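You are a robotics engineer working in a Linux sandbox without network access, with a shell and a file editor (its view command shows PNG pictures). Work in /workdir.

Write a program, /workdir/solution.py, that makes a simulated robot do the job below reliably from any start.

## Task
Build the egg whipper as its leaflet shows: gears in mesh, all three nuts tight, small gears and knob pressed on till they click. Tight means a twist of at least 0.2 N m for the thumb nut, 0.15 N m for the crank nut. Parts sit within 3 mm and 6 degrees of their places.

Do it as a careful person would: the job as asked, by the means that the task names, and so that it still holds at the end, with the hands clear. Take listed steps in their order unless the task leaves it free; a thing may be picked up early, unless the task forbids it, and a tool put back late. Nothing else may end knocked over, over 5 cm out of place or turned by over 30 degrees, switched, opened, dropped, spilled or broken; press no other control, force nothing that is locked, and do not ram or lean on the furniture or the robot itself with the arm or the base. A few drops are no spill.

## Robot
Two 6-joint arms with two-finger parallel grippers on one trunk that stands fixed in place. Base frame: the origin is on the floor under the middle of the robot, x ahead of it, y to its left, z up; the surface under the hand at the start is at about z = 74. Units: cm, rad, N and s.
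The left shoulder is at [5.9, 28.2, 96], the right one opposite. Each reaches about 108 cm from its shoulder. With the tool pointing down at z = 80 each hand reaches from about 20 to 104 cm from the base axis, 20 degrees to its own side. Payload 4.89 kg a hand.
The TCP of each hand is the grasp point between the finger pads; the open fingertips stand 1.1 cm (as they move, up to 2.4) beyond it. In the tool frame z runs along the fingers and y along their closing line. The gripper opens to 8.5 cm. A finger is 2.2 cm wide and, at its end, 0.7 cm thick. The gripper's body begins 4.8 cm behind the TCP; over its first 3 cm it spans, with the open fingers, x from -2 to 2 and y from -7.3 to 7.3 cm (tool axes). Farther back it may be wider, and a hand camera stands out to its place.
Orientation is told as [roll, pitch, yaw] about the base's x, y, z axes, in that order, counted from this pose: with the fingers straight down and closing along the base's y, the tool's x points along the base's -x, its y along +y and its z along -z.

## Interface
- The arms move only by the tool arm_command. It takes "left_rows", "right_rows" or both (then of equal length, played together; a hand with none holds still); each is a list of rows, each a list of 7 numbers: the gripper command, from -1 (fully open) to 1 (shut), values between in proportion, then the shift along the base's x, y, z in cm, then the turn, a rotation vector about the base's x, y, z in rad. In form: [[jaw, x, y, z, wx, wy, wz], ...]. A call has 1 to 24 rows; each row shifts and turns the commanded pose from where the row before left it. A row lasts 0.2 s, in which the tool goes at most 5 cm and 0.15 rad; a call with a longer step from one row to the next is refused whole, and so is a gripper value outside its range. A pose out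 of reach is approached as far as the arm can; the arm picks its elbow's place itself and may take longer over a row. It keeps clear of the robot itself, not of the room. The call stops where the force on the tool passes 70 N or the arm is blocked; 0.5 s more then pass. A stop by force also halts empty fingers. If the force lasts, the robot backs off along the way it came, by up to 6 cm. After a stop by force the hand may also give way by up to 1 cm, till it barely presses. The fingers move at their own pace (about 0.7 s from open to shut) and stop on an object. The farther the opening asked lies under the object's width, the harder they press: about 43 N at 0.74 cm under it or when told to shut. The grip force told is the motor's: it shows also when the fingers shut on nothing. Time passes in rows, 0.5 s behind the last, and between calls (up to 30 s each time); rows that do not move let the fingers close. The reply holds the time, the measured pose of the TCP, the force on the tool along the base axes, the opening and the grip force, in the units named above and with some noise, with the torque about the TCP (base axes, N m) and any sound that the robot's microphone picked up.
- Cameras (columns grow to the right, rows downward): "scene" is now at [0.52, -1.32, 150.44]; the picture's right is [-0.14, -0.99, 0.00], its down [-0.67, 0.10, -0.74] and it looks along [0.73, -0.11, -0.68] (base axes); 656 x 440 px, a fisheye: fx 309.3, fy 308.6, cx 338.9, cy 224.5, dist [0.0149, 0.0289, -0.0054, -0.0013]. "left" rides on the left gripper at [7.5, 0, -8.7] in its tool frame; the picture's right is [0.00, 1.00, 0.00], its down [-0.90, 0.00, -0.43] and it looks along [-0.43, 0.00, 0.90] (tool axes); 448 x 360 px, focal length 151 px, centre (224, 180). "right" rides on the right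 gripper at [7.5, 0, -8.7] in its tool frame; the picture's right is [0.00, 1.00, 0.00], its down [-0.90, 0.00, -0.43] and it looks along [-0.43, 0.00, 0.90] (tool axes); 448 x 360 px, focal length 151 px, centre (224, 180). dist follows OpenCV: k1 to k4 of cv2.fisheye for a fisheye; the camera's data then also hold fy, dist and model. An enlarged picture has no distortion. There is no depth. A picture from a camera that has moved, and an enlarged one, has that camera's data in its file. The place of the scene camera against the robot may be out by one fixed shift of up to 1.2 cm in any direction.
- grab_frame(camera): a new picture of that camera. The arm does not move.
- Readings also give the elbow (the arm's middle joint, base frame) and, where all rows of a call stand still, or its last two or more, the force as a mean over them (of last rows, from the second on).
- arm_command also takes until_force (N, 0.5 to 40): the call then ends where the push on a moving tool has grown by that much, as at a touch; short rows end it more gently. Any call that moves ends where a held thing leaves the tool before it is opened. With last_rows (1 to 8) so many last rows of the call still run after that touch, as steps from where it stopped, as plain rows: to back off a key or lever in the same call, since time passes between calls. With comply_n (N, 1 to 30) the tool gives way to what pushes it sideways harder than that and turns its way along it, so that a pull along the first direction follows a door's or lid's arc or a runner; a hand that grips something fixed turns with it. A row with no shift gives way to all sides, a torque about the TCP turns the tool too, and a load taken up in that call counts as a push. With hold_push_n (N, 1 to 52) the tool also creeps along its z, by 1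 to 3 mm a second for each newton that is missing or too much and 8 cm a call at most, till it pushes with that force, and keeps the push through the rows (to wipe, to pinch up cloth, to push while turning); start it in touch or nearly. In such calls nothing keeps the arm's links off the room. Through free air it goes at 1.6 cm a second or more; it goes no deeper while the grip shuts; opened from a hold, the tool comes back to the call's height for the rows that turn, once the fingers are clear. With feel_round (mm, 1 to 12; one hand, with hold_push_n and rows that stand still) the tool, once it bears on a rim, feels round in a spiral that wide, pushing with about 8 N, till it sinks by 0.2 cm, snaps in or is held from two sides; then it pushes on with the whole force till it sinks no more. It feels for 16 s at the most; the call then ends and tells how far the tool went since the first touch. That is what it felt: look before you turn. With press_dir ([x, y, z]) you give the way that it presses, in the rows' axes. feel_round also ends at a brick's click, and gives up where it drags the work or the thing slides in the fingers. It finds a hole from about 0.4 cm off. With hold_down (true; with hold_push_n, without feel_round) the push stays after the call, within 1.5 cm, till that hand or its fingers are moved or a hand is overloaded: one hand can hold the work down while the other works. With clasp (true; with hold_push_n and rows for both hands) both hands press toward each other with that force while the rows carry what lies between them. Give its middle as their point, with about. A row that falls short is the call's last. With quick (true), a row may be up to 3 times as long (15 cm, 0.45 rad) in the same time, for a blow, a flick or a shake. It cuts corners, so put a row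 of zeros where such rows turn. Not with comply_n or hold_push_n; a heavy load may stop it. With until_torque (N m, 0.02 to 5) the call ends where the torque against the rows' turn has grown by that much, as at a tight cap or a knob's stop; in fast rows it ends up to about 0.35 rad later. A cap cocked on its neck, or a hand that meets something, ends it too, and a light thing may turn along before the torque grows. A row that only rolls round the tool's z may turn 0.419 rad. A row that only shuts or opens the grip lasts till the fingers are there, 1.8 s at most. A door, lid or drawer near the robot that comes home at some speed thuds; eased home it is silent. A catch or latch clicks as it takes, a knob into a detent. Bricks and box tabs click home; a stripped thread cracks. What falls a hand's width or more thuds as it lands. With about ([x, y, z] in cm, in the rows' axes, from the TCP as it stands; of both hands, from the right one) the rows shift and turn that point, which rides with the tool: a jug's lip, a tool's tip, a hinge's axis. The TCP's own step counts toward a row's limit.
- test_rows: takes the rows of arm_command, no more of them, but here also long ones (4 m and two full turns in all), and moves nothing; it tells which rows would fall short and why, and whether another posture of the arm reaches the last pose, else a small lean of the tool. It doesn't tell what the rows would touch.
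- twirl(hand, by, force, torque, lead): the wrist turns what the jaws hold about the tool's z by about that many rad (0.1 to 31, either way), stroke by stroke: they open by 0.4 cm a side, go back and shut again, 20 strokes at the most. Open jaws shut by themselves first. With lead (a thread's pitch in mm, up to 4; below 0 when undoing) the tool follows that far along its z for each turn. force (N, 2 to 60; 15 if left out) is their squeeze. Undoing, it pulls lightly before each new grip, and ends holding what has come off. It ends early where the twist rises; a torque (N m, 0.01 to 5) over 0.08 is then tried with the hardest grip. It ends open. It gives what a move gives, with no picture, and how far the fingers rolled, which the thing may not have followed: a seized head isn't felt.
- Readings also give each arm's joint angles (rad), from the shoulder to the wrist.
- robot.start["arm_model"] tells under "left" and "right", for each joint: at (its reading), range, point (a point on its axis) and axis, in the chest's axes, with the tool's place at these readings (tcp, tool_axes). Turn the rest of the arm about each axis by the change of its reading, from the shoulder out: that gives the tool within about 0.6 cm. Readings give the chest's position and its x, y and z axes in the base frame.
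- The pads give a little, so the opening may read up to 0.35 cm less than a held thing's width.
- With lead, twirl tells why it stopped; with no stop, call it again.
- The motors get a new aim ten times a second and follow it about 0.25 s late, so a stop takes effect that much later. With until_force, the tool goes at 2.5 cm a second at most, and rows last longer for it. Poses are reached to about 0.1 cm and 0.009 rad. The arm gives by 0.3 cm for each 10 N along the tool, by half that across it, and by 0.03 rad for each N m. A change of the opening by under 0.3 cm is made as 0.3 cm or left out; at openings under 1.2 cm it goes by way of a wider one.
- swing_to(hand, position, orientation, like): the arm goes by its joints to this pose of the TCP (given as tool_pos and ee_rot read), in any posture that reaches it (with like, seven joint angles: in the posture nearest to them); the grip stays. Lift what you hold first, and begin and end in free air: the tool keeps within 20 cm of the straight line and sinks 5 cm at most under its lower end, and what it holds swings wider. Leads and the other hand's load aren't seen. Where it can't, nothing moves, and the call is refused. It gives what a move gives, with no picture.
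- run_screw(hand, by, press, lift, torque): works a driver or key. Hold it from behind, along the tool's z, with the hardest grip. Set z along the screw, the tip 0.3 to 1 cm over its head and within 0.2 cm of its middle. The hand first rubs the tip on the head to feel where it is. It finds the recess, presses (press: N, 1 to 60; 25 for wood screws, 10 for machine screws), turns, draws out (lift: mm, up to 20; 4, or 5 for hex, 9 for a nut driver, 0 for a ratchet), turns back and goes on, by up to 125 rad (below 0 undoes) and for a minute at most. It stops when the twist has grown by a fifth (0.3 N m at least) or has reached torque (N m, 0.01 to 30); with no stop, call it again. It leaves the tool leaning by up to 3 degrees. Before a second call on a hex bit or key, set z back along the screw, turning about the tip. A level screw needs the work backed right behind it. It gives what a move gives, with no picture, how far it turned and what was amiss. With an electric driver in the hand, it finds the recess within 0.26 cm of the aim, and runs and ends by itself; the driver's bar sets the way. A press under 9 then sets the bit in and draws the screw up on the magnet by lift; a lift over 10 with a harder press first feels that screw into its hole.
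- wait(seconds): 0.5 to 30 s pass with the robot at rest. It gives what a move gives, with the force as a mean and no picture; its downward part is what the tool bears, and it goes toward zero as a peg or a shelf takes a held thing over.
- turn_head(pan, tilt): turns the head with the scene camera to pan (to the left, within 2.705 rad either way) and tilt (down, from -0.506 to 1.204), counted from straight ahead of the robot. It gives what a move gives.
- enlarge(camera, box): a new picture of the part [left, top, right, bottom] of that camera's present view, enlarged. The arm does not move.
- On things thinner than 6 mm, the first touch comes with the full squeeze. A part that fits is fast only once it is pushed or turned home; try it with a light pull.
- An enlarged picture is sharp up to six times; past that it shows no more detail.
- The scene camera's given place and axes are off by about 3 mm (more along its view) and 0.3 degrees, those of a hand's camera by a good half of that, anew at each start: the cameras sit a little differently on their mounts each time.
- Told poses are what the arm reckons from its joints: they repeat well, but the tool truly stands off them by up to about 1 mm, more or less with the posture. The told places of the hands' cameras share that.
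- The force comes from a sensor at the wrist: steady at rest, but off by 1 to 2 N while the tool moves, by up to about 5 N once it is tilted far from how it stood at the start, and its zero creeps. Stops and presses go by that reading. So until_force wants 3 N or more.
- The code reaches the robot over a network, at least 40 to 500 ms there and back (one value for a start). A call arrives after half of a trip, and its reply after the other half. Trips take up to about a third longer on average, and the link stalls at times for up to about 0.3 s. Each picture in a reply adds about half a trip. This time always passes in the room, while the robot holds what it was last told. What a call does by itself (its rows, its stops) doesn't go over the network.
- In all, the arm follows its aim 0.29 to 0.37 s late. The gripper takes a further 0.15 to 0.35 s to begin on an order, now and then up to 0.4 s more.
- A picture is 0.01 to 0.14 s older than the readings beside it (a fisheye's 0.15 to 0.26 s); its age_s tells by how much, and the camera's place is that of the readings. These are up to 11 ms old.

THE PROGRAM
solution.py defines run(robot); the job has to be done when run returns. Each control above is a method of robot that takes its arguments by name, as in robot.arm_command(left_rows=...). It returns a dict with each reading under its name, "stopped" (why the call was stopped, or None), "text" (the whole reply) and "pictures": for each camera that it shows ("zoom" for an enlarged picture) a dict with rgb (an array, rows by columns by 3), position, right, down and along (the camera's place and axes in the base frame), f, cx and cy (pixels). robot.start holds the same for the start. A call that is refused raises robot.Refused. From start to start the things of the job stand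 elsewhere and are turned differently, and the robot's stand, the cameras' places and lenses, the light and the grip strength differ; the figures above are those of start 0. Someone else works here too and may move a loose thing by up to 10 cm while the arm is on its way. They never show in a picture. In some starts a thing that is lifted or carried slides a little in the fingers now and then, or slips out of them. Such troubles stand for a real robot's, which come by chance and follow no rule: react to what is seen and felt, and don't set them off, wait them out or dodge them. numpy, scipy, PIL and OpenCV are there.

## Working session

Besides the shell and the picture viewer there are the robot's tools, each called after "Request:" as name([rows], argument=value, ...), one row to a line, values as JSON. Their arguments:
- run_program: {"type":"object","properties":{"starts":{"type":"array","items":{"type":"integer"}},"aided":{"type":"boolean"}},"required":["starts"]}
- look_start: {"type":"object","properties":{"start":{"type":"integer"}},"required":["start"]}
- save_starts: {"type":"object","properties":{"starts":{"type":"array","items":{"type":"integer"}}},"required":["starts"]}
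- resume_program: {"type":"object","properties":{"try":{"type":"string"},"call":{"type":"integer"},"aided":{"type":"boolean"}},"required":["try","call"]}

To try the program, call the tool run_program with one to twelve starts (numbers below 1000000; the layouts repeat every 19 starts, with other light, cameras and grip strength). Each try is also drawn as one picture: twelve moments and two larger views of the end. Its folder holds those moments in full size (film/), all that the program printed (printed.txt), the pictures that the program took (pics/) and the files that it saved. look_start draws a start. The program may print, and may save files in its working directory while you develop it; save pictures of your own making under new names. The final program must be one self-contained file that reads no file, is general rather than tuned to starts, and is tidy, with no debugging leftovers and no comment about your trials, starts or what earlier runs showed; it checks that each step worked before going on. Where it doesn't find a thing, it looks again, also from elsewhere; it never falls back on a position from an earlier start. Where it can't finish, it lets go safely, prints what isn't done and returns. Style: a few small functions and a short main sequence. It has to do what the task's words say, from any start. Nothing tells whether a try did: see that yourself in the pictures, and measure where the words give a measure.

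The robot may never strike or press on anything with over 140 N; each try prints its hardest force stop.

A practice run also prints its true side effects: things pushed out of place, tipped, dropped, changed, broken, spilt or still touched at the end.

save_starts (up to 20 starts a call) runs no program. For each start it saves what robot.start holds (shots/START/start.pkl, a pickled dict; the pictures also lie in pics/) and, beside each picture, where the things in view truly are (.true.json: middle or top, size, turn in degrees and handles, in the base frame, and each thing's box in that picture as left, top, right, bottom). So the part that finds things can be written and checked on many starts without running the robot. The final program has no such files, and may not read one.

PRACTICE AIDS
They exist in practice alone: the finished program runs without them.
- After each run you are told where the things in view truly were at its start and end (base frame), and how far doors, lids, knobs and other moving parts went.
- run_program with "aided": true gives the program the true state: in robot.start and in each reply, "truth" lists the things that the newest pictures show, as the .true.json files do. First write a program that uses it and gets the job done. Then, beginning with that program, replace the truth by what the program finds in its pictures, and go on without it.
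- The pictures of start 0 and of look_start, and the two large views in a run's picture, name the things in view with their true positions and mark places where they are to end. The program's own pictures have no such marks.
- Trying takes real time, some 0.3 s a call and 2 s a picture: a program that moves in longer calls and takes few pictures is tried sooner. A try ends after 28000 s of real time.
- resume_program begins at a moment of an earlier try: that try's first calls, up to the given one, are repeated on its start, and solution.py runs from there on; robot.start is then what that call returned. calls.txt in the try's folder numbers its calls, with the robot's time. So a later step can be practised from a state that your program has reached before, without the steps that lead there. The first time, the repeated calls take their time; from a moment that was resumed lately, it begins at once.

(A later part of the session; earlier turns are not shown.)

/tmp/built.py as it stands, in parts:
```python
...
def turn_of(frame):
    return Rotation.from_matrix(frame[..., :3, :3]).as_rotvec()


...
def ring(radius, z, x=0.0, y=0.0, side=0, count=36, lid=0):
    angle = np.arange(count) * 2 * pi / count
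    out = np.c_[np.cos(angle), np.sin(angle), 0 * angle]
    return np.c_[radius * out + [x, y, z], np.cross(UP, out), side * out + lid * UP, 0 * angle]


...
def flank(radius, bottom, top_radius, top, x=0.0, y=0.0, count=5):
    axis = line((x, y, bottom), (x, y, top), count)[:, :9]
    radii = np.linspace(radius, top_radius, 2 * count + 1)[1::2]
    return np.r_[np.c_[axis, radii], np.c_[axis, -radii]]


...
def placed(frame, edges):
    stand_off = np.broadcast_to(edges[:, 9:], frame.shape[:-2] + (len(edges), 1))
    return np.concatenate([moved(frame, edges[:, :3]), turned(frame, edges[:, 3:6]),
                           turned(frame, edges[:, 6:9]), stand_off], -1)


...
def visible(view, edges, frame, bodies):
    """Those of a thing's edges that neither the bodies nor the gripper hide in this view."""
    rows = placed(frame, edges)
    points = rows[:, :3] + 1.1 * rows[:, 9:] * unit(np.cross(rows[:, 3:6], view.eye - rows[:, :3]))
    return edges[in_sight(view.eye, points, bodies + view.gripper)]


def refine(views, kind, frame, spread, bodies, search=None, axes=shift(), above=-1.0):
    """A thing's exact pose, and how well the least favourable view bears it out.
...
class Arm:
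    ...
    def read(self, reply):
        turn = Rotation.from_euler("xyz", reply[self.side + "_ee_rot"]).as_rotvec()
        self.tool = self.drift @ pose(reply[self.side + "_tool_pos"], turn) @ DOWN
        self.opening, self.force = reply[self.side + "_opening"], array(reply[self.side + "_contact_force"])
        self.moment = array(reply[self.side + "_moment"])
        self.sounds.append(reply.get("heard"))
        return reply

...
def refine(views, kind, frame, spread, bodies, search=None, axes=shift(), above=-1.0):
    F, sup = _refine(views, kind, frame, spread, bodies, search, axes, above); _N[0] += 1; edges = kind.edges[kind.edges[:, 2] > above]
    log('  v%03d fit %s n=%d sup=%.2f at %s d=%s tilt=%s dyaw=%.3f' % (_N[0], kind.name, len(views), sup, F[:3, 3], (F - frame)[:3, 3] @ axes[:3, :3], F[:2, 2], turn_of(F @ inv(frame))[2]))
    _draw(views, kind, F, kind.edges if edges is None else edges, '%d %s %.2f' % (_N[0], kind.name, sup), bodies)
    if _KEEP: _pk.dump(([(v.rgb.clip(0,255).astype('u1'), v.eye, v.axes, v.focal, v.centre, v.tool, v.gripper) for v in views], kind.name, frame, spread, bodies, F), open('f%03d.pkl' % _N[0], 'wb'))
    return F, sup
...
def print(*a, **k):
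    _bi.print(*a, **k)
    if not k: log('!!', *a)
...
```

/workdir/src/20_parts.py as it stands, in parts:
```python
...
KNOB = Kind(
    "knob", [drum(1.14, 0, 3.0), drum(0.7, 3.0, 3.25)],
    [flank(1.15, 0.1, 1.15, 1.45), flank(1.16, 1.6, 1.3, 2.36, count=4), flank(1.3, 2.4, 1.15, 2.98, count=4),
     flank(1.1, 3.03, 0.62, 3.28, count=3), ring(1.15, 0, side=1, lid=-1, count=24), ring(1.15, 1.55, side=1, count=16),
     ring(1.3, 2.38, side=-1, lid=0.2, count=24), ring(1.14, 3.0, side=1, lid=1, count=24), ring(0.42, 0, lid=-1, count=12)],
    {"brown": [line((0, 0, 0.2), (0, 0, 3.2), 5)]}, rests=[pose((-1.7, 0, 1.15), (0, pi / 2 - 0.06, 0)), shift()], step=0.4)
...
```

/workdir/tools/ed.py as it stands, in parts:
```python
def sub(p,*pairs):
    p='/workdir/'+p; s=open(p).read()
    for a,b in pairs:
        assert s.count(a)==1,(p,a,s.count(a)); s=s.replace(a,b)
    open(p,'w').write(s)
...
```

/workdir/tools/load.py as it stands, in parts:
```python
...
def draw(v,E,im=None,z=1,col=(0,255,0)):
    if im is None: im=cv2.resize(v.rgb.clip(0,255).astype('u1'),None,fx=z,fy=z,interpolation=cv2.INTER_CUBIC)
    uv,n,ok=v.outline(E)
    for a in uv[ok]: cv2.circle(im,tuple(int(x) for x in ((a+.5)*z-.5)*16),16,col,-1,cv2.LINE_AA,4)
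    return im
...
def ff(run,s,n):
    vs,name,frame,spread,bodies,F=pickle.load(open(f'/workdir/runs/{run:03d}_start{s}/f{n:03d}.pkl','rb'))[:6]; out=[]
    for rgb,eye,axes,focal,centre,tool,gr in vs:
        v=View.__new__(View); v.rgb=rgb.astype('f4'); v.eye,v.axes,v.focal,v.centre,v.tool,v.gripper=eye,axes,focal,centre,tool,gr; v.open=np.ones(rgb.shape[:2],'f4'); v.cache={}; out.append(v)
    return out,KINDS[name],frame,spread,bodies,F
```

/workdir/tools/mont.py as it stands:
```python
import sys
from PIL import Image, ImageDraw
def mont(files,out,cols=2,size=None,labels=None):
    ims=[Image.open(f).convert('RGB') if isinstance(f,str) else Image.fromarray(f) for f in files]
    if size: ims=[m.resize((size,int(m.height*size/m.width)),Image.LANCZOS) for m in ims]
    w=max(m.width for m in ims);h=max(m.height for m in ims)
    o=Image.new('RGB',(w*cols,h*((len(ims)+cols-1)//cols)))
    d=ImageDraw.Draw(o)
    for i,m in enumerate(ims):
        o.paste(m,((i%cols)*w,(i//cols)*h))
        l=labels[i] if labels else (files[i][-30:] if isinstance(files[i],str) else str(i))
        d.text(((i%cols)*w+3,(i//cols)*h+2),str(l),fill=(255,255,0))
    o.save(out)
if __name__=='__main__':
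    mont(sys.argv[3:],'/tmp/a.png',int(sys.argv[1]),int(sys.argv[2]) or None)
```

```bash
cd /workdir && cat src/70_steps.py
```

```text
# ---------------------------------------------------------------- mounting a part

def remeasure(bench, view, part, spread, above=-1.0):
    """Measure a mounted part anew; a plate takes the whole assembly along. Returns whether it showed well."""
    frame, support = refine([view], part.kind, part.pose, spread, bench.hiding(part), above=above)
    if support > 0.5:
        shift_part(bench, part, frame)
    return support > 0.5


def shift_part(bench, part, frame):
    change = frame @ inv(part.pose)
    for thing in bench.things:
        if thing is part or thing.mounted and part.kind in PLATES:
            thing.pose = change @ thing.pose


def measure_assembly(bench, arm):
    """Measure where the whipper stands, by its topmost plate; returns whether it was about where it had been."""
    plate = next(thing for kind in PLATES for thing in bench.all(kind, mounted=True))
    kind, spread = plate.kind, (0.5, 0.5, 0.03, 0.002, 0.002, 0.06)
    if remeasure(bench, arm.look(plate.middle, kind.span), plate, spread):
        return True
    view = arm.look(plate.middle, kind.span + 12)
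    for _, frame in candidates(view, kind, square(plate.pose[:3, 3], 12), 1, [shift(z=plate.pose[2, 3] - TABLE)]):
        shift_part(bench, plate, shift(*frame[:2, 3], plate.pose[2, 3]) @ spin(yaw_of(frame)))
    return False


def sight(bench, arm, step, host):
    """Measure the assembly and then the host, from above the place where the load is to go."""
    for _ in range(3):
        seat = best_seat(bench, arm, step.seats(host))
        bench.go_over(arm, shift(z=step.entry) @ seat @ inv(arm.hold), moved(host.pose, step.marks))
        if measure_assembly(bench, arm):
            break
    else:
        raise Trouble("the whipper is not where it was")
    if host.kind is CRANK:
        turn_to_fit(arm.look(host.pose[:3, 3], CRANK.radius + 0.5), host, CRANK.edges, 0.3)
    points = moved(host.pose, step.marks)
    view = arm.look(points.mean(0), norm(points - points.mean(0), axis=1).max() + 1.2)
    spread = (0.25, 0.25, 0.03, 0.002, 0.002, 0.03 if host.kind is CRANK else 0.002)
    if not remeasure(bench, view, host, spread, step.marks[:, 2].min() - 2.5) and host.kind not in PLATES:
        raise Trouble(f"the {host.kind.name} does not show well")
    if step.kind is CRANK:
        turn_to_fit(view, host, SQUARE_END, 0.04)


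def turn_to_fit(view, thing, edges, blur):
    """Turn a thing about its own axis to where the edges fit the view best."""
    poses = thing.pose @ spin(np.arange(720) * pi / 360)
    thing.pose = poses[edge_score(view, edges, poses, blur).argmax()]


def meshed(bench, arm, seat):
    """The seat, turned so that a gear in the hand meets the gaps of its neighbour."""
    mates = bench.all(SMALL_GEAR, mounted=True)
    if arm.load.kind not in (SMALL_GEAR, LARGE_GEAR) or not mates:
        return seat
    mate, tooth = min(mates, key=lambda gear: norm((gear.pose - seat)[:2, 3])), arm.load.kind.period
    remeasure(bench, arm.look(mate.middle, 3), mate, (0.1, 0.1, 0.03, 0.002, 0.002, 0.27))
    bearing = np.arctan2(*(seat - mate.pose)[1::-1, 3])
    wanted = bearing + pi + tooth * (0.5 - (yaw_of(mate.pose) - bearing) / mate.kind.period)
    return seat @ spin(wrap(wanted - yaw_of(seat), tooth))


def line_up(arm, goal):
    """Bring the load to the goal by what the camera sees of it, in the smallest steps that the arm can make."""
    for attempt in range(5):
        check_hold(arm)
        turn = turn_of(goal @ inv(arm.load.pose))
        turn = 0.009 * np.round(turn / 0.009) * (abs(turn) > 0.005 + 0.002 * attempt)
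        target = nudged(arm.aim, np.r_[0, 0, 0, turn])
        way = (goal - target @ arm.hold)[:3, 3]
        way = 0.1 * np.round(way / 0.1) * (abs(way) > array([0.055, 0.055, 0.2]) + 0.005 * attempt)
        if not (way.any() or turn.any()):
            return
        arm.move(pose(way) @ target, 1.0)


def lower_into(arm, seat, step):
    """Lower the load into its seat, feeling round where it catches; returns whether it got there."""
    def height():
        return (arm.tool @ arm.hold - seat)[2, 3] - step.proud

    feel_down(arm, height() + 0.6, 6.0)
    for _ in range(2):
        if height() > 0.3 and arm.holds():
            arm.follow([arm.aim] * 2, hold_push_n=8, feel_round=3, press_dir=[0, 0, -1])
    if not arm.holds():
        raise Trouble(f"the {step.kind.name} has left the fingers")
    if -0.5 < height() < 0.3:
        return True
    arm.lift(step.entry + 1 - step.proud - height(), 0.5)
    return False


def insert(bench, arm, step, host):
    """Put the load into its seat on the host, and keep hold of it; returns the seat."""
    for _ in range(3):
        sight(bench, arm, step, host)
        seat = meshed(bench, arm, best_seat(bench, arm, step.seats(host)))
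        above = shift(z=step.entry + 1) @ seat
        check_hold(arm)
        bench.travel(arm, above @ inv(arm.hold))
        line_up(arm, above)
        arm.sounds.clear()
        if lower_into(arm, seat, step):
            return seat
    raise Trouble(f"the {step.kind.name} does not go in")


def press(bench, arm):
    """Push the load on until it clicks."""
    for force in (30, 38):
        if "snap" not in arm.sounds:
            feel_down(arm, 1.8, force, 0.15)
    if "snap" not in arm.sounds:
        raise Trouble(f"the {arm.load.kind.name} does not click")


def screw(arm, twist):
    """Run the nut in the fingers down its thread, and tighten it to the twist."""
    for _ in range(6):
        reply = arm.twirl(31, torque=twist, lead=THREAD_PITCH)
        if reply["stopped"] and "twist" in reply["stopped"]:
            return
        if reply["stopped"]:
            break
    raise Trouble(f"the {arm.load.kind.name} does not get tight")


def tighten_thumb_nut(bench, arm):
    screw(arm, 0.28)


def tighten_crank_nut(bench, arm):
    """The other hand stands in the crank's way while the nut is tightened; then the crank is turned as in the leaflet."""
    crank, other = bench.all(CRANK, mounted=True)[0], bench.other(arm)
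    stop = pose((4.6, 0, 0.5), (0, pi / 3, 0)) @ spin(array(ACROSS)) @ DOWN @ shift(z=-fingertip(0))
    tools = (crank.pose @ ANY_TURN[2:-1, None] @ stop).reshape(-1, 4, 4)
    costs = awkwardness(bench, other, tools, 0) + awkwardness(bench, other, tools @ shift(z=-9), 0)
    costs += 0.1 * abs(tools[:, 1, 3] - 24 * tools[:, 1, 2] - other.shoulder[1])
    if not np.isfinite(costs.min()):
        raise Trouble("the other hand cannot reach the crank")
    tool, other.jaw = tools[costs.argmin()], 1.0
    bench.travel(other, tool @ shift(z=-9))
    other.move(tool, 1.5)
    screw(arm, 0.22)
    other.move(tool @ shift(z=-9), 1.5)
    bench.park(other)
    wanted = yaw_of(bench.all(BASE, mounted=True)[0].pose) + CRANK_BEARING
    arm.twirl((np.arctan2(*-tool[1::-1, 2]) + 0.35 - wanted - 0.1) % (2 * pi) + 0.1)
    crank.pose = crank.pose @ spin(wanted - yaw_of(crank.pose))


def confirm(bench, arm, thing, seat, droop):
    """See that the part, let go of, sits where it should; in doubt, look again from above."""
    seat = seat @ spin(wrap(yaw_of(thing.pose) - yaw_of(seat)))
    spread = (0.2, 0.2, 0.3, 0.03, 0.03 + droop / 4, 0.03 + droop / 4)
    for in_doubt in (False, True):
        if in_doubt:
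            bench.go_over(arm, arm.aim, thing.outline, thing)
        view = arm.look(thing.middle, thing.kind.span + 1)
        frame, support = refine([view], thing.kind, seat @ pose(turn=(0, droop, 0)), spread, bench.hiding(thing), axes=seat)
        if support > 0.55 and norm((frame - seat)[:3, 3]) < 0.45:
            thing.pose, thing.mounted = shift(*frame[:2, 3], seat[2, 3]) @ spin(yaw_of(frame)), True
            return
    raise Trouble(f"the {thing.kind.name} does not sit in its place")


# ---------------------------------------------------------------- the leaflet's steps

@dataclass
class Step:
    kind: Kind
    host: Kind                   # what it goes on
    place: tuple                 # where it ends, in the host's frame
    entry: float                 # how far above that place it first meets the host
    marks: np.ndarray            # the points of the host that it has to find its way over or into
    proud: float = 0.0           # how far above its place it comes to rest by itself
    finish: object = None        # what takes it the rest of the way
    which: int = 0               # which of the hosts
    droop: float = 0.0           # how far it sags about its y until it is screwed down

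    def seats(self, host):
        turns = {DECK: ANY_TURN[:1], BRIDGE: ANY_TURN[:1], CRANK: ANY_TURN[::6]}.get(self.kind, ANY_TURN)
        return host.pose @ shift(*self.place) @ turns


def rim(radius, z, *places):
    return np.vstack([ring(radius, z, *at, count=8)[:, :3] for at in places or [(0, 0)]])


THREAD_PITCH = 1.25              # mm
CRANK_BEARING = 3.4              # on the base: over its foot, and away from the funnel
STEPS = [
    Step(BOWL, BASE, (0, 0, 1.6), 12.8, rim(6, 2.3)),
    Step(DECK, BASE, (0, 0, 9.2), 5.2, rim(0.35, 14.4, *POSTS)),
    *(Step(BEATER, DECK, (*at, -5.95), 6.5, rim(1.54, 0.5, at)) for at in BEATER_HOLES),
    *(Step(SMALL_GEAR, BEATER, (0, 0, 7.3), 1.2, rim(1.3, 7.4), 0.1, press, which) for which in (0, 1)),
    Step(LARGE_GEAR, DECK, (*SHAFT, 0.5), 2.4, np.r_[rim(0.4, 2.1, SHAFT), rim(0.8, 0.5, FUNNEL_HOLE)]),
    *(Step(SLEEVE, BASE, (*at, 9.7), 4.7, rim(0.35, 14.4, at)) for at in POSTS),
    Step(BRIDGE, BASE, (0, 0, 12.4), 6.4, rim(0.35, 14.4, *POSTS)),
    *(Step(THUMB_NUT, BASE, (*at, 13.2), 1.2, rim(0.35, 14.4, at), 0.77, tighten_thumb_nut) for at in POSTS),
    Step(CRANK, LARGE_GEAR, (0, 0, 7.04), 2.05, rim(0.6, 8.0), droop=0.2),
    Step(CRANK_NUT, LARGE_GEAR, (0, 0, 8.04), 1.05, rim(0.3, 9.1), 0.6, tighten_crank_nut),
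    Step(KNOB, CRANK, (*CRANK_PIN, 1.0), 1.45, rim(0.9, 2.45, CRANK_PIN), 0.1, press),
    Step(FUNNEL, BRIDGE, (*FUNNEL_HOLE, -3.5), 4.3, rim(0.85, 0.8, FUNNEL_HOLE)),
    Step(STRAINER, FUNNEL, (0, 0, 5.8), 0.9, rim(2.6, 6.7))]


def mount(bench, step):
    host = bench.all(step.host, mounted=True)[step.which]
    arm = fetch(bench, step.kind, step.seats(host), upright=bool(step.finish))
    seat = insert(bench, arm, step, host)
    if step.finish:
        step.finish(bench, arm)
    confirm(bench, arm, let_go(arm), seat, step.droop)


def persist(bench, action, *details):
    """Do the action; after trouble, free the hands and try again."""
    for tries_left in reversed(range(4)):
        try:
            return action(bench, *details)
        except (Trouble, bench.robot.Refused) as trouble:
            print(f"Trouble: {trouble}.")
            free_hands(bench)
            if not tries_left:
                raise


def run(robot):
    bench, to_do = Bench(robot), list(STEPS)
    try:
        take_stock(bench)
        while to_do:
            persist(bench, mount, to_do[0])
            to_do.pop(0)
        print("The egg whipper is built.")
    except (Trouble, robot.Refused) as trouble:
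        print(f"Stopped: {trouble}. Not mounted: {', '.join(step.kind.name for step in to_do)}.")
    for arm in bench.arms:
        bench.park(arm)
```

```bash
cd /workdir; cat tools/dev.py tools/build.sh tools/ed.py tools/load.py
```

```text
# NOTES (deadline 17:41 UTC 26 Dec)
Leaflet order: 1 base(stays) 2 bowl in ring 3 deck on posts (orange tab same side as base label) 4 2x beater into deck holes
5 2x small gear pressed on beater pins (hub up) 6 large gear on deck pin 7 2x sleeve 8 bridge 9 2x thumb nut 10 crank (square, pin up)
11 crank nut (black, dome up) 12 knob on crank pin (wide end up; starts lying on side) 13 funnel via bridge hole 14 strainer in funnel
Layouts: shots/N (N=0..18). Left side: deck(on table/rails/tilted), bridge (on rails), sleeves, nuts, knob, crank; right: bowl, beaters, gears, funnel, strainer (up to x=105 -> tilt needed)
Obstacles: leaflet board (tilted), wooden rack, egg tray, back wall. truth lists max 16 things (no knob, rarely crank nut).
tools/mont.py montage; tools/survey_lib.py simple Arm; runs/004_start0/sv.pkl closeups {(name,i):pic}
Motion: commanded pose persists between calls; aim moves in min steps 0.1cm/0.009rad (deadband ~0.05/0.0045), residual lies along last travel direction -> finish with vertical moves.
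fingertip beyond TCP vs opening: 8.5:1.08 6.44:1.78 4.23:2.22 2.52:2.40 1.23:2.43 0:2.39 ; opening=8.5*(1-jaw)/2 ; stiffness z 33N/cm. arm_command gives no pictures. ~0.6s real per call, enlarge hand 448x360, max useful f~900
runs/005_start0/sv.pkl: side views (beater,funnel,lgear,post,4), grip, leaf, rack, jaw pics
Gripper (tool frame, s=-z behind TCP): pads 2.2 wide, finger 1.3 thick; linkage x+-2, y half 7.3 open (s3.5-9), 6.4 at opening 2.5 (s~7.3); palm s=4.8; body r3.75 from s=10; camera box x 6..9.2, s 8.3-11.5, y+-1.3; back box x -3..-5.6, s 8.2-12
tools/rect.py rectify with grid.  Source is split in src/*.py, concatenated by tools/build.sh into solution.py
## measured geometry (cm). W frame: x along posts, label/tab at -y
base: slab 10.5x7.2 (half) r3 top z1.2; ring ro6.02 ri~5.55 z~1.85; posts x=+-8.2 shoulder r.8 z9.2, post r.4 top z14.4 r.3 (thread from 13.2); label half 3x.6 y-7.8 z.66
deck: half 9.7x6.6 r3, thick~.5; post holes r.455; beater holes (+-2.1,-2) r1.54; funnel hole (3.5,3) r.85; pin (-3.55,3.41) h1.6 r.5 top r.32; tab half 3x.27 y-6.13 h2.0
bridge: half 9.7x2.87 r1.2 centre y1.865 thick .8 (on rails z1.4); post holes r.5; shaft hole r.925; funnel hole r.85
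sleeve r.9 (top .85) hole .455 h2.7; nut r1.4(top1.35) hole .42 h1.5; cnut 12-gon r1.25 h1.6 top r.8 (cyl to 1.1)
sgear body r1.62 z1.0, hub r.87 z1.6, hole .42, 12 teeth tip 2.38; lgear body r3.03 z1.6, hub r1.1 z2.2, 20 teeth tip 3.78 (teeth at 0 deg = square face normal), shaft r.8 to z7 (top r.68), square half .45 to 7.9, thread r.3 to 9.07 (top r.22)
crank: square hole half .49 at origin, bar x -1..6.45 half w .98 thick 1, pin x5.55 r.4 top z2.45 r.27. leaflet crank direction ~195deg in W
knob: r1.15 z0..1.6, r1.3 at 2.4, 1.15 at 3.1, top 3.35; hole at z=0 end. beater: collar r1.78 z6.5-7.3, boss r1.48, pin r.39 top 8.5, whisk r1.25 (in rack +0.8)
funnel rim r2.71/2.45 z5.5-6.6, stem r.7 to z4.2 (in rack +2.8); strainer rim r2.71/2.45 h1.8; bowl rim r6.25-6.32 z7.55
leaflet 42x30 board, top edge z~100.5, 14.5 behind foot; wall ~20 behind leaflet foot; rack top 20.3x5 z81.3 holes -5.85(r1.68),0(r1.68),+6.3(r1.02), feet 8.2x1.6 at +-9.15; eggs r2.2 top~81
# ======== development harness (not part of the final program)
import pickle as _pk, time as _tm, os as _os, sys as _sys
np.set_printoptions(precision=3, suppress=True, linewidth=170)
class _Robot:
    def __init__(s, r): s._r, s.n, s.start, s.Refused = r, 0, r.start, r.Refused
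    def __getattr__(s, name):
        f = getattr(s._r, name)
        def call(**k):
            out = f(**k); s.n += 1; s.t = out.get('time') or getattr(s, 't', 0); s.truth = out.get('truth') or getattr(s, 'truth', [])
            print('#%d' % (s.n + _BASECALL[0]), name, out['text'], file=_FULL, flush=True)
            side = 'left' if 'left_rows' in k or k.get('hand') == 'left' else 'right'
            opts = {a: b for a, b in k.items() if not a.endswith('_rows')}
            first = out['text'].split('\n')
            sound = [(a, b if len(str(b)) < 300 else '') for a, b in out.items() if not a.startswith(('left', 'right', 'chest', 'head', 'time', 'text', 'stopped', 'pictures', 'truth'))]
            if name in ('arm_command', 'twirl', 'wait') and ((opts and opts != {'until_force': 5.0}) or out['stopped'] or sound or name != 'arm_command'):
                log('  #%d r%.0f %s %s z=%.2f F=%s M=%s open=%.2f %s %s' % (s.n + _BASECALL[0], _tm.time() - _T0, name[:5], opts, out[side + '_tool_pos'][2], np.round(out[side + '_contact_force'], 1), np.round(out[side + '_moment'], 2), out[side + '_opening'], (out['stopped'] or '').replace('the force on the tool changed by as much as was asked; the commanded pose now lies on the row', 'FORCE').split("'s line")[0][:260], sound or ''))
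            s.last = out
            return out
        return call
_LOG = open('log.txt', 'w'); _FULL = open('full.txt', 'w')
def log(*a): print(*a, file=_LOG, flush=True)
_N = [0]
def _draw(views, kind, frame, edges, tag, bodies=[]):
    for v in views[-1:]:
        im = v.rgb.clip(0, 255).astype('u1').copy(); uv, n, ok = v.outline(placed(frame, visible(v, edges, frame, bodies + [(kind.blocks, frame)])))
        for a in uv[ok]: cv2.circle(im, tuple(int(x) for x in a * 16), 14, (0, 255, 0), -1, cv2.LINE_AA, 4)
        cv2.putText(im, tag, (3, 14), 0, .5, (255, 0, 255), 1); cv2.imwrite('v%03d.jpg' % _N[0], im[..., ::-1])
_refine = refine
def refine(views, kind, frame, spread, bodies, search=None, axes=shift(), above=-1.0):
    F, sup = _refine(views, kind, frame, spread, bodies, search, axes, above); _N[0] += 1; edges = kind.edges[kind.edges[:, 2] > above]
    log('  v%03d fit %s n=%d sup=%.2f at %s d=%s tilt=%s dyaw=%.3f' % (_N[0], kind.name, len(views), sup, F[:3, 3], (F - frame)[:3, 3] @ axes[:3, :3], F[:2, 2], turn_of(F @ inv(frame))[2]))
    _draw(views, kind, F, kind.edges if edges is None else edges, '%d %s %.2f' % (_N[0], kind.name, sup), bodies)
    if _KEEP: _pk.dump(([(v.rgb.clip(0,255).astype('u1'), v.eye, v.axes, v.focal, v.centre, v.tool, v.gripper) for v in views], kind.name, frame, spread, bodies, F), open('f%03d.pkl' % _N[0], 'wb'))
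    return F, sup
_KEEP = True
_KINDS = {k.name: k for k in SEARCH_ORDER}
def save_state(b, name):
    st = dict(things=[(t.kind.name, t.pose, t.mounted) for t in b.things], area=b.area, head=b.head_mount, call=b.robot.n + _BASECALL[0],
              arms=[(a.mount, a.jaw, (a.aim, a.drift), b.things.index(a.load) if a.load else None, a.hold) for a in b.arms])
    _pk.dump(st, open('state_%s.pkl' % name, 'wb')); log('== %s done: call %d t=%s real=%.0f' % (name, st['call'], b.robot.t, _tm.time() - _T0))
_BASECALL = [0]; _T0 = _tm.time()
def load_state(b, path):
    st = _pk.load(open(path, 'rb')); b.things = [Thing(_KINDS[n], p, m) for n, p, m in st['things']]; b.area = st['area']; b.head_mount = st['head']; _BASECALL[0] = st['call']
    for a, (m, j, aim, l, h) in zip(b.arms, st['arms']): a.mount, a.jaw, (a.aim, a.drift), a.load, a.hold = m, j, aim, None if l is None else b.things[l], h

_TRUE = {'base': 'whipper base', 'bowl': 'whipper bowl', 'deck': 'gear deck', 'bridge': 'bridge plate', 'sleeve': 'spacer sleeve', 'crank': 'crank arm', 'strainer': 'yolk strainer', 'knob': 'crank knob'}
def _base(b): return [t for t in b.things if t.kind is BASE][0]
def tru(b, word):
    for t in b.robot.truth:
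        w = moved(inv(_base(b).pose), array([t['centre']]))[0]
        if t['name'] == _TRUE.get(word, word) and norm(w[:2]) < 13: log('   TRUE', t['name'], 'W', w, 'yaw', t['yaw'], 'tilt', t.get('tilt'), t.get('foot_top_z'))
def snap(b, name, point=None, half=40):
    """scene camera close-up"""
    p = b.robot.grab_frame(camera='scene')['pictures']['scene'] if not hasattr(b, '_cam') else b._cam; b._cam = p
    q = array([p['right'], p['down'], p['along']]) @ ((_base(b).pose[:3, 3] + 10 * UP if point is None else point) - p['position'])
    r = np.hypot(*q[:2]); u = array([p['cx'], p['cy']]) + p['f'] * np.arctan2(r, q[2]) * q[:2] / r
    z = b.robot.enlarge(camera='scene', box=[int(x) for x in (*(u - half), *(u + half))])['pictures']['zoom']
    cv2.imwrite(name + '.jpg', z['rgb'][..., ::-1])
import traceback as _tb, builtins as _bi
cv2.setNumThreads(1)
def print(*a, **k):
    _bi.print(*a, **k)
    if not k: log('!!', *a)
_ALL_STEPS = list(STEPS); _RESUME = None; _STOP = 99
_mount, _take_stock, _run, _pick, _lower_into, _line_up, _set_down, _overview = mount, take_stock, run, pick, lower_into, line_up, set_down, overview
def mount(b, step):
    i = [s is step for s in _ALL_STEPS].index(True)
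    if i >= _STOP: raise SystemExit
    log('-- step', i, step.kind.name, 'call', b.robot.n + _BASECALL[0])
    _mount(b, step); tru(b, step.kind.name)
    if step.kind is THUMB_NUT: tru(b, 'base'); tru(b, 'bridge')
    save_state(b, 's%02d' % i)
def take_stock(b):
    if _RESUME: load_state(b, _RESUME); return
    _take_stock(b); log('stock', ' '.join('%s(%.0f,%.0f)' % (t.kind.name, *t.pose[:2, 3]) for t in b.things), 'head', b.head_mount[:2, 3]); save_state(b, 'cal')
def pick(b, arm, thing, tool, v):
    log('  pick', arm.side, thing.kind.name, thing.pose[:3, 3], 'tilt %.0f' % np.degrees(np.arccos(-tool[2, 2]))); _pick(b, arm, thing, tool, v); log('  held open=%.2f' % arm.opening)
def lower_into(arm, seat, step):
    log('  lined', (arm.load.pose - seat)[:2, 3], turn_of(arm.load.pose @ inv(seat)) * 1000); ok = _lower_into(arm, seat, step)
    log('  left', (arm.tool @ arm.hold - seat)[:3, 3], ok); return ok
def set_down(b, arm, places):
    t = arm.load; _set_down(b, arm, places); log('  set down at', t.pose[:3, 3], 'axis', t.pose[:3, 2])
def overview(b):
    v = _overview(b); _N[0] += 1; cv2.imwrite('v%03d.jpg' % _N[0], v.rgb.clip(0, 255).astype('u1')[..., ::-1]); log('  v%03d overview' % _N[0]); return v
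def run(robot):
    try: _run(_Robot(robot))
    except SystemExit: pass
    except Exception: log(_tb.format_exc()); _bi.print(_tb.format_exc()[-400:])
    log('END cpu %.0f real %.0f' % (_tm.process_time(), _tm.time() - _T0))
def resume(run, state):
    """state: 'cal' or 'sNN'"""
    global _RESUME, STEPS
    _RESUME = '/workdir/runs/%s/state_%s.pkl' % (run, state); STEPS = _ALL_STEPS[0 if state == 'cal' else int(state[1:]) + 1:]
#!/bin/bash
# usage: build.sh [dev main file]; concatenates src/*.py (+ optional dev tail) into solution.py
cd /workdir
first=1; : > /tmp/built.py
for f in src/[0-9]*.py "$@"; do [ $first = 1 ] || printf '\n\n' >> /tmp/built.py; first=0; cat $f >> /tmp/built.py; done
python3 -m py_compile /tmp/built.py && cp /tmp/built.py solution.py && wc -l solution.py
def sub(p,*pairs):
    p='/workdir/'+p; s=open(p).read()
    for a,b in pairs:
        assert s.count(a)==1,(p,a,s.count(a)); s=s.replace(a,b)
    open(p,'w').write(s)
def between(p,a,b,new):
    p='/workdir/'+p; s=open(p).read(); i=s.index(a); j=s.index(b,i+1) if b else len(s)
    open(p,'w').write(s[:i]+new+s[j:])
"""exec the src files into a namespace for offline tests"""
import glob,sys,pickle,json,time
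sys.path.insert(0,'/workdir/tools')
from mont import mont
for _f in sorted(glob.glob('/workdir/src/[0-9]*.py')):
    exec(compile(open(_f).read(),_f,'exec'),globals())
np.set_printoptions(precision=3,suppress=True,linewidth=160)
def saved(s): return pickle.load(open(glob.glob(f'/workdir/runs/00[67]_start{19+s}/sv.pkl')[0],'rb'))
NAMES={'whipper base':'base','whipper bowl':'bowl','gear deck':'deck','bridge plate':'bridge','spacer sleeve':'sleeve','crank arm':'crank','yolk strainer':'strainer','crank knob':'knob'}
def truth(s):
    T={}
    for f in glob.glob(f'/workdir/shots/{s}/pics/*.true.json'):
        for t in json.load(open(f))['things']: T[t['name'],tuple(t['centre'])]=dict(t,name=NAMES.get(t['name'],t['name']))
    return list(T.values())
def draw(v,E,im=None,z=1,col=(0,255,0)):
    if im is None: im=cv2.resize(v.rgb.clip(0,255).astype('u1'),None,fx=z,fy=z,interpolation=cv2.INTER_CUBIC)
    uv,n,ok=v.outline(E)
    for a in uv[ok]: cv2.circle(im,tuple(int(x) for x in ((a+.5)*z-.5)*16),16,col,-1,cv2.LINE_AA,4)
    return im
KINDS={k.name:k for k in SEARCH_ORDER}
def fitfile(run,n):
    vs,name,frame,spread,bodies,F=pickle.load(open(glob.glob(f'/workdir/runs/{run:03d}_*')[0]+f'/f{n:03d}.pkl','rb')); out=[]
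    for rgb,eye,axes,focal,centre,tool,gr in vs:
        v=View.__new__(View); v.rgb=rgb.astype('f4'); v.eye,v.axes,v.focal,v.centre,v.tool,v.gripper=eye,axes,focal,centre,tool,gr; v.open=np.ones(rgb.shape[:2],'f4'); v.cache={}; out.append(v)
    return out,KINDS[name],frame,spread,bodies,F
def radial(v,F,z,r0,r1,a0=0,a1=2*pi,x=0,y=0,n=360,m=120):
    a=np.linspace(a0,a1,n); r=np.linspace(r0,r1,m)
    P=np.stack([x+r[:,None]*np.cos(a),y+r[:,None]*np.sin(a),z+0*r[:,None]*a],-1)
    return sample(v.rgb,v.project(moved(F,P.reshape(-1,3))).reshape(m,n,2)).clip(0,255).astype('u1')
def refit(run,n,spread=None,search=None,z=1,axes=shift()):
    vs,k,fr,sp,b,F=fitfile(run,n); G,sup=refine(vs,k,fr,sp if spread is None else spread,b,search,axes)
    print(run,n,k.name,'sup %.2f'%sup,G[:3,3],'vs old',(G-F)[:3,3],G[:2,2])
    return draw(vs[-1],placed(G,visible(vs[-1],k.edges,G,b+[(k.blocks,G)])),z=z)
def ff(run,s,n):
    vs,name,frame,spread,bodies,F=pickle.load(open(f'/workdir/runs/{run:03d}_start{s}/f{n:03d}.pkl','rb'))[:6]; out=[]
    for rgb,eye,axes,focal,centre,tool,gr in vs:
        v=View.__new__(View); v.rgb=rgb.astype('f4'); v.eye,v.axes,v.focal,v.centre,v.tool,v.gripper=eye,axes,focal,centre,tool,gr; v.open=np.ones(rgb.shape[:2],'f4'); v.cache={}; out.append(v)
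    return out,KINDS[name],frame,spread,bodies,F
```

```bash
cd /workdir && cp -r src /tmp/src_ctx6 && cat tools/dry.py | head -70; grep -n "knob" runs/020_start3/log.txt | head -70 | cut -c1-200
```

```text
"""kinematic dry run of the whole program on the surveyed layouts (no vision, no physics)"""
exec(open('/workdir/tools/load.py').read())
import os,traceback
from multiprocessing import Pool
def things_of(s):
    f=f'/workdir/cache/things{s}.pkl'
    if not os.path.exists(f):
        d=saved(s); v=View(mosaic([d['scene',i] for i in (4,1,0,2,3,5)])); A=table_extent(v); out=[(t.kind.name,t.pose) for t in survey(v,A)]
        pickle.dump((out,A),open(f,'wb'))
    return pickle.load(open(f,'rb'))
class R:
    class Refused(Exception): pass
    start={s+k:v for s,p in(('left',[69,28,104]),('right',[54,-27,108])) for k,v in (('_tool_pos',p),('_ee_rot',[0,0,0]),('_opening',8.5),('_contact_force',[0,0,0]),('_moment',[0,0,0]))}
ROWS=[0]
def follow(s,poses,**o):
    path=np.r_[[s.aim],poses]; assert norm(np.diff(path[:,:3,3],axis=0),axis=1).max()<5.01 and norm(turn_of(path[1:]@inv(path[:-1])),axis=1).max()<.151
    if not s.reaches(path[-1]): print('  unreachable',s.side,path[-1,:3,3])
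    ROWS[0]+=len(poses); s.aim=s.tool=path[-1]; s.opening=(1-s.jaw)*4.25 if not s.load else GRIPS[s.load.kind].width; return {'stopped':None}
Arm.follow=follow; Arm.look=lambda *a:'view'; Arm.twirl=lambda s,*a,**k:{'stopped':'twist'}
def check_hold(arm,*a): arm.load.pose=arm.tool@arm.hold; arm.opening=GRIPS[arm.load.kind].width
def refine(v,k,F,*a,**o): return F,1
def inspect(bench,arm,thing,tool):
    bench.go_over(arm, tool, thing.outline, thing); return 'view'
def turn_to_fit(*a): pass
def press(b,a): pass
STEPS=[Step(s.kind,s.host,s.place,s.entry,s.marks,s.proud,press if s.finish and s.finish.__name__=='press' else s.finish,s.which,s.droop) for s in STEPS]
def lower_into(arm,seat,step): arm.move(seat@inv(arm.hold)); return True
def set_down(bench,arm,places):
    place=best_seat(bench,arm,places); bench.travel(arm,shift(z=2.0)@place@inv(arm.hold)); arm.move(place@inv(arm.hold)); NOTE.append('relay(%s %d,%d->%d,%d %s)'%(arm.load.kind.name,*P0[0],*place[:2,3],'up' if place[2,2]>.7 else 'lying')); let_go(arm)
_pick=pick; P0=[0]; NOTE=[]
def pick(bench,arm,thing,tool,v):
    P0[0]=thing.pose[:2,3]; NOTE.append('%s%s'%(arm.side[0],'' if tool[2,2]<-.98 else '%.0f'%np.degrees(np.arccos(-tool[2,2])))); _pick(bench,arm,thing,tool,v)
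def one(s):
    global overview
    cv2.setNumThreads(1); del NOTE[:]; t0=time.process_time(); ROWS[0]=0
    T,A=things_of(s); TS=pickle.load(open('/workdir/cache/truth_scene.pkl','rb'))[s]; b=Bench(R); b.area=A; t0=time.process_time()
    d=saved(s); V=View(mosaic([d['scene',i] for i in (4,1,0,2,3,5)]))
    def overview(b):
        for a in b.arms: b.park(a)
        return V
    for k in dict.fromkeys(SEARCH_ORDER):
        tr=[F for n,F,_ in TS if n==k.name]; de=[F for n,F in T if n==k.name]
        use=tr+[F for F in de if not any(norm((F-G)[:2,3])<4 for G in tr)]
        b.things+=[Thing(k,F,k is BASE) for F in use[:SEARCH_ORDER.count(k)]]
    for st in STEPS:
        if not b.all(st.kind): NOTE.append('NO '+st.kind.name); b.things.append(Thing(st.kind,shift(40,30,74)@st.kind.rests[0]))
        try: mount(b,st)
        except Trouble as e: NOTE.append('\n  TROUBLE %s at %s: %s'%(st.kind.name,b.all(st.kind)[0].pose[:3,3],e)); break
        except Exception: NOTE.append(traceback.format_exc()); break
    return '%d cpu%.0f rows%d '%(s,time.process_time()-t0,ROWS[0])+' '.join(NOTE)
if __name__=='__main__':
    for r in Pool(2).imap(one,[int(a) for a in sys.argv[1:]] or range(19)): print(r,flush=True)
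4:stock rack(72,-18) beater(74,-32) beater(54,-33) base(59,5) deck(49,33) bridge(64,33) large gear(74,-2) small gear(40,-12) small gear(43,6) funnel(46,-37) bowl(57,-18) leaflet(83,2) egg tray(63,-42)
285:-- step 14 knob call 371
286:  v142 fit knob n=1 sup=0.84 at [84.29  38.797 75.163] d=[ 0.203 -0.048  0.013] tilt=[0.153 0.986] dyaw=-0.010
287:  v143 fit knob n=1 sup=0.63 at [84.884 41.593 75.147] d=[ 0.311 -0.611 -0.003] tilt=[-0.248 -0.967] dyaw=-0.107
289:  pick left knob [84.29  38.797 75.163] tilt 49
290:  v145 fit knob n=2 sup=0.82 at [84.333 38.836 75.147] d=[ 0.043  0.039 -0.016] tilt=[0.148 0.987] dyaw=0.005
291:  v146 fit knob n=1 sup=0.82 at [84.344 38.802 75.167] d=[ 0.016 -0.036  0.018] tilt=[0.151 0.987] dyaw=-0.001
293:  v147 fit knob n=1 sup=0.73 at [84.334 38.813 78.118] d=[ 0.001  0.001 -0.   ] tilt=[0.15  0.987] dyaw=0.000
294:  v148 fit knob n=1 sup=0.67 at [84.209 37.945 77.87 ] d=[0.393 0.001 0.822] tilt=[0.138 0.945] dyaw=0.007
295:  v149 fit knob n=1 sup=0.79 at [58.521 26.97  75.968] d=[ 0.004 -0.     0.004] tilt=[-0.005 -0.006] dyaw=0.000
296:  v150 fit knob n=1 sup=0.77 at [58.55  26.994 76.   ] d=[-0.045  0.006  0.002] tilt=[-0.021 -0.025] dyaw=-0.005
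299:  v151 fit knob n=1 sup=0.40 at [58.629 27.249 75.365] d=[0.138 0.257 0.003] tilt=[0.004 0.003] dyaw=0.000
300:  v152 fit knob n=1 sup=0.87 at [59.087 26.537 75.178] d=[ 0.045 -0.006  0.028] tilt=[-0.315  0.947] dyaw=0.005
301:  v153 fit knob n=1 sup=0.53 at [58.123 29.267 75.151] d=[ 0.137 -0.501  0.001] tilt=[ 0.319 -0.946] dyaw=0.009
303:  pick left knob [59.087 26.537 75.178] tilt 49
304:  v155 fit knob n=2 sup=0.79 at [59.064 26.59  75.167] d=[-0.023  0.053 -0.011] tilt=[-0.323  0.944] dyaw=0.008
305:  v156 fit knob n=1 sup=0.73 at [59.069 26.595 75.18 ] d=[-0.006  0.031 -0.008] tilt=[-0.319  0.946] dyaw=-0.004
306:  v157 fit knob n=1 sup=0.74 at [59.066 26.607 75.143] d=[-0.042  0.03   0.007] tilt=[-0.318  0.946] dyaw=-0.005
308:  v158 fit knob n=1 sup=0.76 at [59.061 26.598 78.142] d=[ 0.003 -0.001  0.002] tilt=[-0.319  0.946] dyaw=0.000
309:  v159 fit knob n=1 sup=0.57 at [58.924 27.001 78.273] d=[-0.18  -0.004 -0.404] tilt=[-0.277  0.928] dyaw=-0.037
310:  v160 fit knob n=1 sup=0.71 at [77.973 37.444 76.018] d=[0.003 0.002 0.004] tilt=[-0.001 -0.002] dyaw=0.000
311:  v161 fit knob n=1 sup=0.53 at [77.96  37.487 74.974] d=[0.621 0.044 0.846] tilt=[-0.068 -0.141] dyaw=-0.006
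314:  v162 fit knob n=1 sup=1.00 at [78.005 37.552 74.033] d=[ 0.017 -0.004  0.035] tilt=[-0.    -0.002] dyaw=-0.000
315:  pick left knob [78.005 37.552 74.033] tilt 0
316:  v163 fit knob n=2 sup=0.84 at [77.997 37.572 74.053] d=[-0.008  0.02   0.021] tilt=[-0.    -0.002] dyaw=-0.000
317:  v164 fit knob n=1 sup=0.87 at [77.963 37.561 74.08 ] d=[-0.006  0.021 -0.01 ] tilt=[ 0.001 -0.003] dyaw=0.000
321:  v167 fit knob n=1 sup=0.90 at [67.562 18.46  96.27 ] d=[-0.002  0.001 -0.002] tilt=[-0.005  0.   ] dyaw=-0.000
322:  v168 fit knob n=1 sup=0.58 at [61.281 13.406 94.222] d=[ 0. -0.  0.] tilt=[ 0.003 -0.008] dyaw=-0.000
323:  v169 fit knob n=1 sup=0.69 at [61.296 13.554 94.642] d=[-0.091  0.118 -0.42 ] tilt=[-0.224 -0.177] dyaw=0.010
324:  v170 fit knob n=1 sup=0.64 at [61.305 13.349 94.301] d=[ 0.001 -0.     0.001] tilt=[-0.003  0.01 ] dyaw=0.000
325:  v171 fit knob n=1 sup=0.73 at [61.239 13.238 94.94 ] d=[ 0.295 -0.083 -0.575] tilt=[0.018 0.03 ] dyaw=-0.004
326:  v172 fit knob n=1 sup=0.70 at [61.281 13.424 94.174] d=[-0.     0.001  0.   ] tilt=[-0.001  0.003] dyaw=0.000
327:  v173 fit knob n=1 sup=0.76 at [61.653 13.604 93.494] d=[-0.574 -0.027  0.551] tilt=[-0.013  0.006] dyaw=-0.006
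328:  v174 fit knob n=1 sup=0.72 at [61.198 13.413 94.188] d=[ 0.001 -0.     0.001] tilt=[-0.004  0.006] dyaw=0.000
329:  v175 fit knob n=1 sup=0.58 at [60.76  13.293 93.457] d=[0.224 0.143 0.818] tilt=[-0.044 -0.025] dyaw=0.004
337:  v178 fit knob n=1 sup=0.74 at [64.985 15.638 95.989] d=[-0.001 -0.001 -0.001] tilt=[0.001 0.001] dyaw=-0.000
338:  v179 fit knob n=1 sup=0.73 at [65.053 15.695 95.954] d=[-0.095  0.01   0.008] tilt=[-0.027 -0.018] dyaw=0.000
339:  v180 fit knob n=1 sup=0.70 at [60.976 13.305 94.253] d=[0.    0.001 0.   ] tilt=[0.002 0.001] dyaw=0.000
340:  v181 fit knob n=1 sup=0.70 at [61.079 13.404 94.311] d=[-0.12   0.021 -0.095] tilt=[-0.054 -0.047] dyaw=0.005
348:  v184 fit knob n=1 sup=0.70 at [64.506 15.743 95.806] d=[-0.001 -0.001 -0.001] tilt=[-0.002  0.004] dyaw=-0.000
349:  v185 fit knob n=1 sup=0.73 at [64.679 15.811 95.85 ] d=[-0.164 -0.046 -0.091] tilt=[-0.072 -0.068] dyaw=0.015
350:  v186 fit knob n=1 sup=0.70 at [60.567 13.154 94.152] d=[ 0.  0. -0.] tilt=[-0.003  0.002] dyaw=0.000
351:  v187 fit knob n=1 sup=0.69 at [60.285 12.941 94.969] d=[ 0.558  0.007 -0.694] tilt=[-0.031 -0.023] dyaw=0.002
357:!! Trouble: the knob does not go in.
361:  v189 fit knob n=1 sup=0.68 at [ 38.278  52.997 108.916] d=[ 0.    -0.    -0.001] tilt=[-0.269 -0.005] dyaw=-0.000
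362:  v190 fit knob n=1 sup=0.65 at [ 38.434  52.945 108.731] d=[-0.156 -0.052  0.184] tilt=[-0.264  0.005] dyaw=-0.009
363:  v191 fit knob n=1 sup=0.67 at [58.571 27.495 76.029] d=[-0.001 -0.001 -0.001] tilt=[-0.    -0.002] dyaw=-0.000
364:  v192 fit knob n=1 sup=0.65 at [58.596 27.459 75.826] d=[-0.087 -0.028  0.186] tilt=[0.035 0.004] dyaw=-0.009
367:-- step 14 knob call 487
368:  v193 fit knob n=1 sup=0.73 at [58.266 27.875 74.865] d=[-0.267  0.367  0.017] tilt=[-0.002 -0.002] dyaw=-0.000
369:  pick left knob [58.266 27.875 74.865] tilt 0
370:  v194 fit knob n=2 sup=0.32 at [58.207 27.937 74.861] d=[-0.059  0.062 -0.004] tilt=[-0.002 -0.002] dyaw=-0.000
371:!! Trouble: the knob has moved.
374:-- step 14 knob call 493
375:  v195 fit knob n=1 sup=0.73 at [58.127 27.935 74.873] d=[-0.138  0.06   0.007] tilt=[-0.002 -0.002] dyaw=-0.000
376:  pick left knob [58.127 27.935 74.873] tilt 0
377:  v196 fit knob n=2 sup=0.25 at [58.134 27.947 74.874] d=[0.007 0.012 0.001] tilt=[-0.002 -0.002] dyaw=-0.000
378:!! Trouble: the knob has moved.
381:-- step 14 knob call 499
382:  v197 fit knob n=1 sup=0.79 at [58.147 27.909 74.877] d=[ 0.02  -0.027  0.005] tilt=[-0.002 -0.002] dyaw=0.000
383:  pick left knob [58.147 27.909 74.877] tilt 0
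384:  v198 fit knob n=2 sup=0.32 at [58.152 27.918 74.876] d=[ 0.005  0.009 -0.001] tilt=[-0.002 -0.002] dyaw=-0.000
385:!! Trouble: the knob has moved.
388:!! Stopped: the knob has moved. Not mounted: knob, funnel, strainer.
```

```bash
cd /workdir && python3 - <<'E'
exec(open('tools/ed.py').read())
sub('src/20_parts.py',
("""     flank(1.1, 3.03, 0.62, 3.28, count=3), ring(1.15, 0, side=1, lid=-1, count=24), ring(1.15, 1.55, side=1, count=16),
     ring(1.3, 2.38, side=-1, lid=0.2, count=24), ring(1.14, 3.0, side=1, lid=1, count=24), ring(0.42, 0, lid=-1, count=12)],""",
"""     flank(1.1, 3.03, 0.62, 3.28, count=3), ring(1.15, 0, side=1, count=28), ring(1.15, 0, lid=-1, count=20),
     ring(1.15, 1.55, side=1, count=16), ring(1.3, 2.38, side=-1, lid=0.2, count=24), ring(1.14, 3.0, side=1, count=16),
     ring(1.14, 3.0, lid=1, count=12), ring(0.42, 0, lid=-1, count=12)],"""))
E
cat > /tmp/k.py <<'E'
exec(open('/workdir/tools/load.py').read())
ims=[]
for s,n in [(3,146),(3,147),(3,149),(3,164),(3,167),(3,168),(3,170),(3,180),(3,189),(5,160),(5,163),(5,166)]:
    vs,k,fr,sp,b,F=ff(20,s,n)
    if k is not KNOB: continue
    v=vs[-1]
    G,sup=refine(vs,k,fr,(0.04, 0.15, 0.06, 0.015, 0.01, 0.03),b,(0.15,0.15,0.15,0,0,0),v.tool)
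    H,sup2=refine(vs,k,fr,(0.6, 0.3, 0.8, 0.05, 0.25, 0.1),b,axes=v.tool)
    print(s,n,'%.2f'%sup,(G-fr)[:3,3]@v.tool[:3,:3],'wide %.2f'%sup2,(H-fr)[:3,3]@v.tool[:3,:3],turn_of(H@inv(fr))@v.tool[:3,:3])
    im=draw(v,placed(G,visible(v,k.edges,G,b+[(k.blocks,G)]))); im=draw(v,placed(H,visible(v,k.edges,H,b+[(k.blocks,H)])),im,col=(255,0,0))
    cv2.putText(im,'%d/%d %.2f %.2f'%(s,n,sup,sup2),(3,14),0,.5,(255,0,255),1); ims.append(cv2.resize(im,(448,360)))
while len(ims)%4: ims.append(0*ims[0])
cv2.imwrite('/tmp/vv.png',np.vstack([np.hstack(ims[i:i+4]) for i in range(0,len(ims),4)])[...,::-1])
E
OMP_NUM_THREADS=1 python3 /tmp/k.py
```

```text
3 146 0.85 [ 0.013 -0.036  0.02 ] wide 0.83 [ 0.009 -0.035 -0.026] [-0.001 -0.024  0.003]
3 147 0.77 [-0.001 -0.    -0.004] wide 0.78 [-0.007  0.    -0.012] [ 0.001 -0.01  -0.001]
3 149 0.83 [0.003 0.003 0.017] wide 0.80 [-0.053  0.006  0.019] [-0.003 -0.025  0.01 ]
3 164 0.88 [-0.01   0.02  -0.009] wide 0.71 [-0.108  0.014 -0.089] [ 0.01  -0.265  0.005]
3 167 0.92 [-0.01   0.002 -0.004] wide 0.80 [-0.087 -0.009 -0.12 ] [ 0.013 -0.266  0.007]
3 168 0.68 [-0.009 -0.047 -0.008] wide 0.70 [-0.149  0.14  -0.097] [-0.027 -0.26  -0.014]
3 170 0.72 [0.016 0.006 0.015] wide 0.69 [ 0.297  0.017 -0.385] [ 0.012 -0.007  0.014]
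3 180 0.66 [ 0.004 -0.008 -0.003] wide 0.74 [0.086 0.125 0.561] [-0.017  0.001 -0.019]
3 189 0.56 [ 0.013 -0.076  0.016] wide 0.78 [0.189 0.138 0.334] [-0.02  -0.002 -0.023]
5 160 0.85 [-0.021  0.025 -0.026] wide 0.78 [-0.093  0.09  -0.229] [ 0.009 -0.277  0.005]
5 163 0.82 [-0.006 -0.003 -0.008] wide 0.81 [-0.187  0.061  0.031] [-0.001 -0.263 -0.   ]
5 166 0.87 [-0.016  0.071 -0.022] wide 0.83 [-0.169  0.07   0.013] [-0.004 -0.268 -0.002]
```

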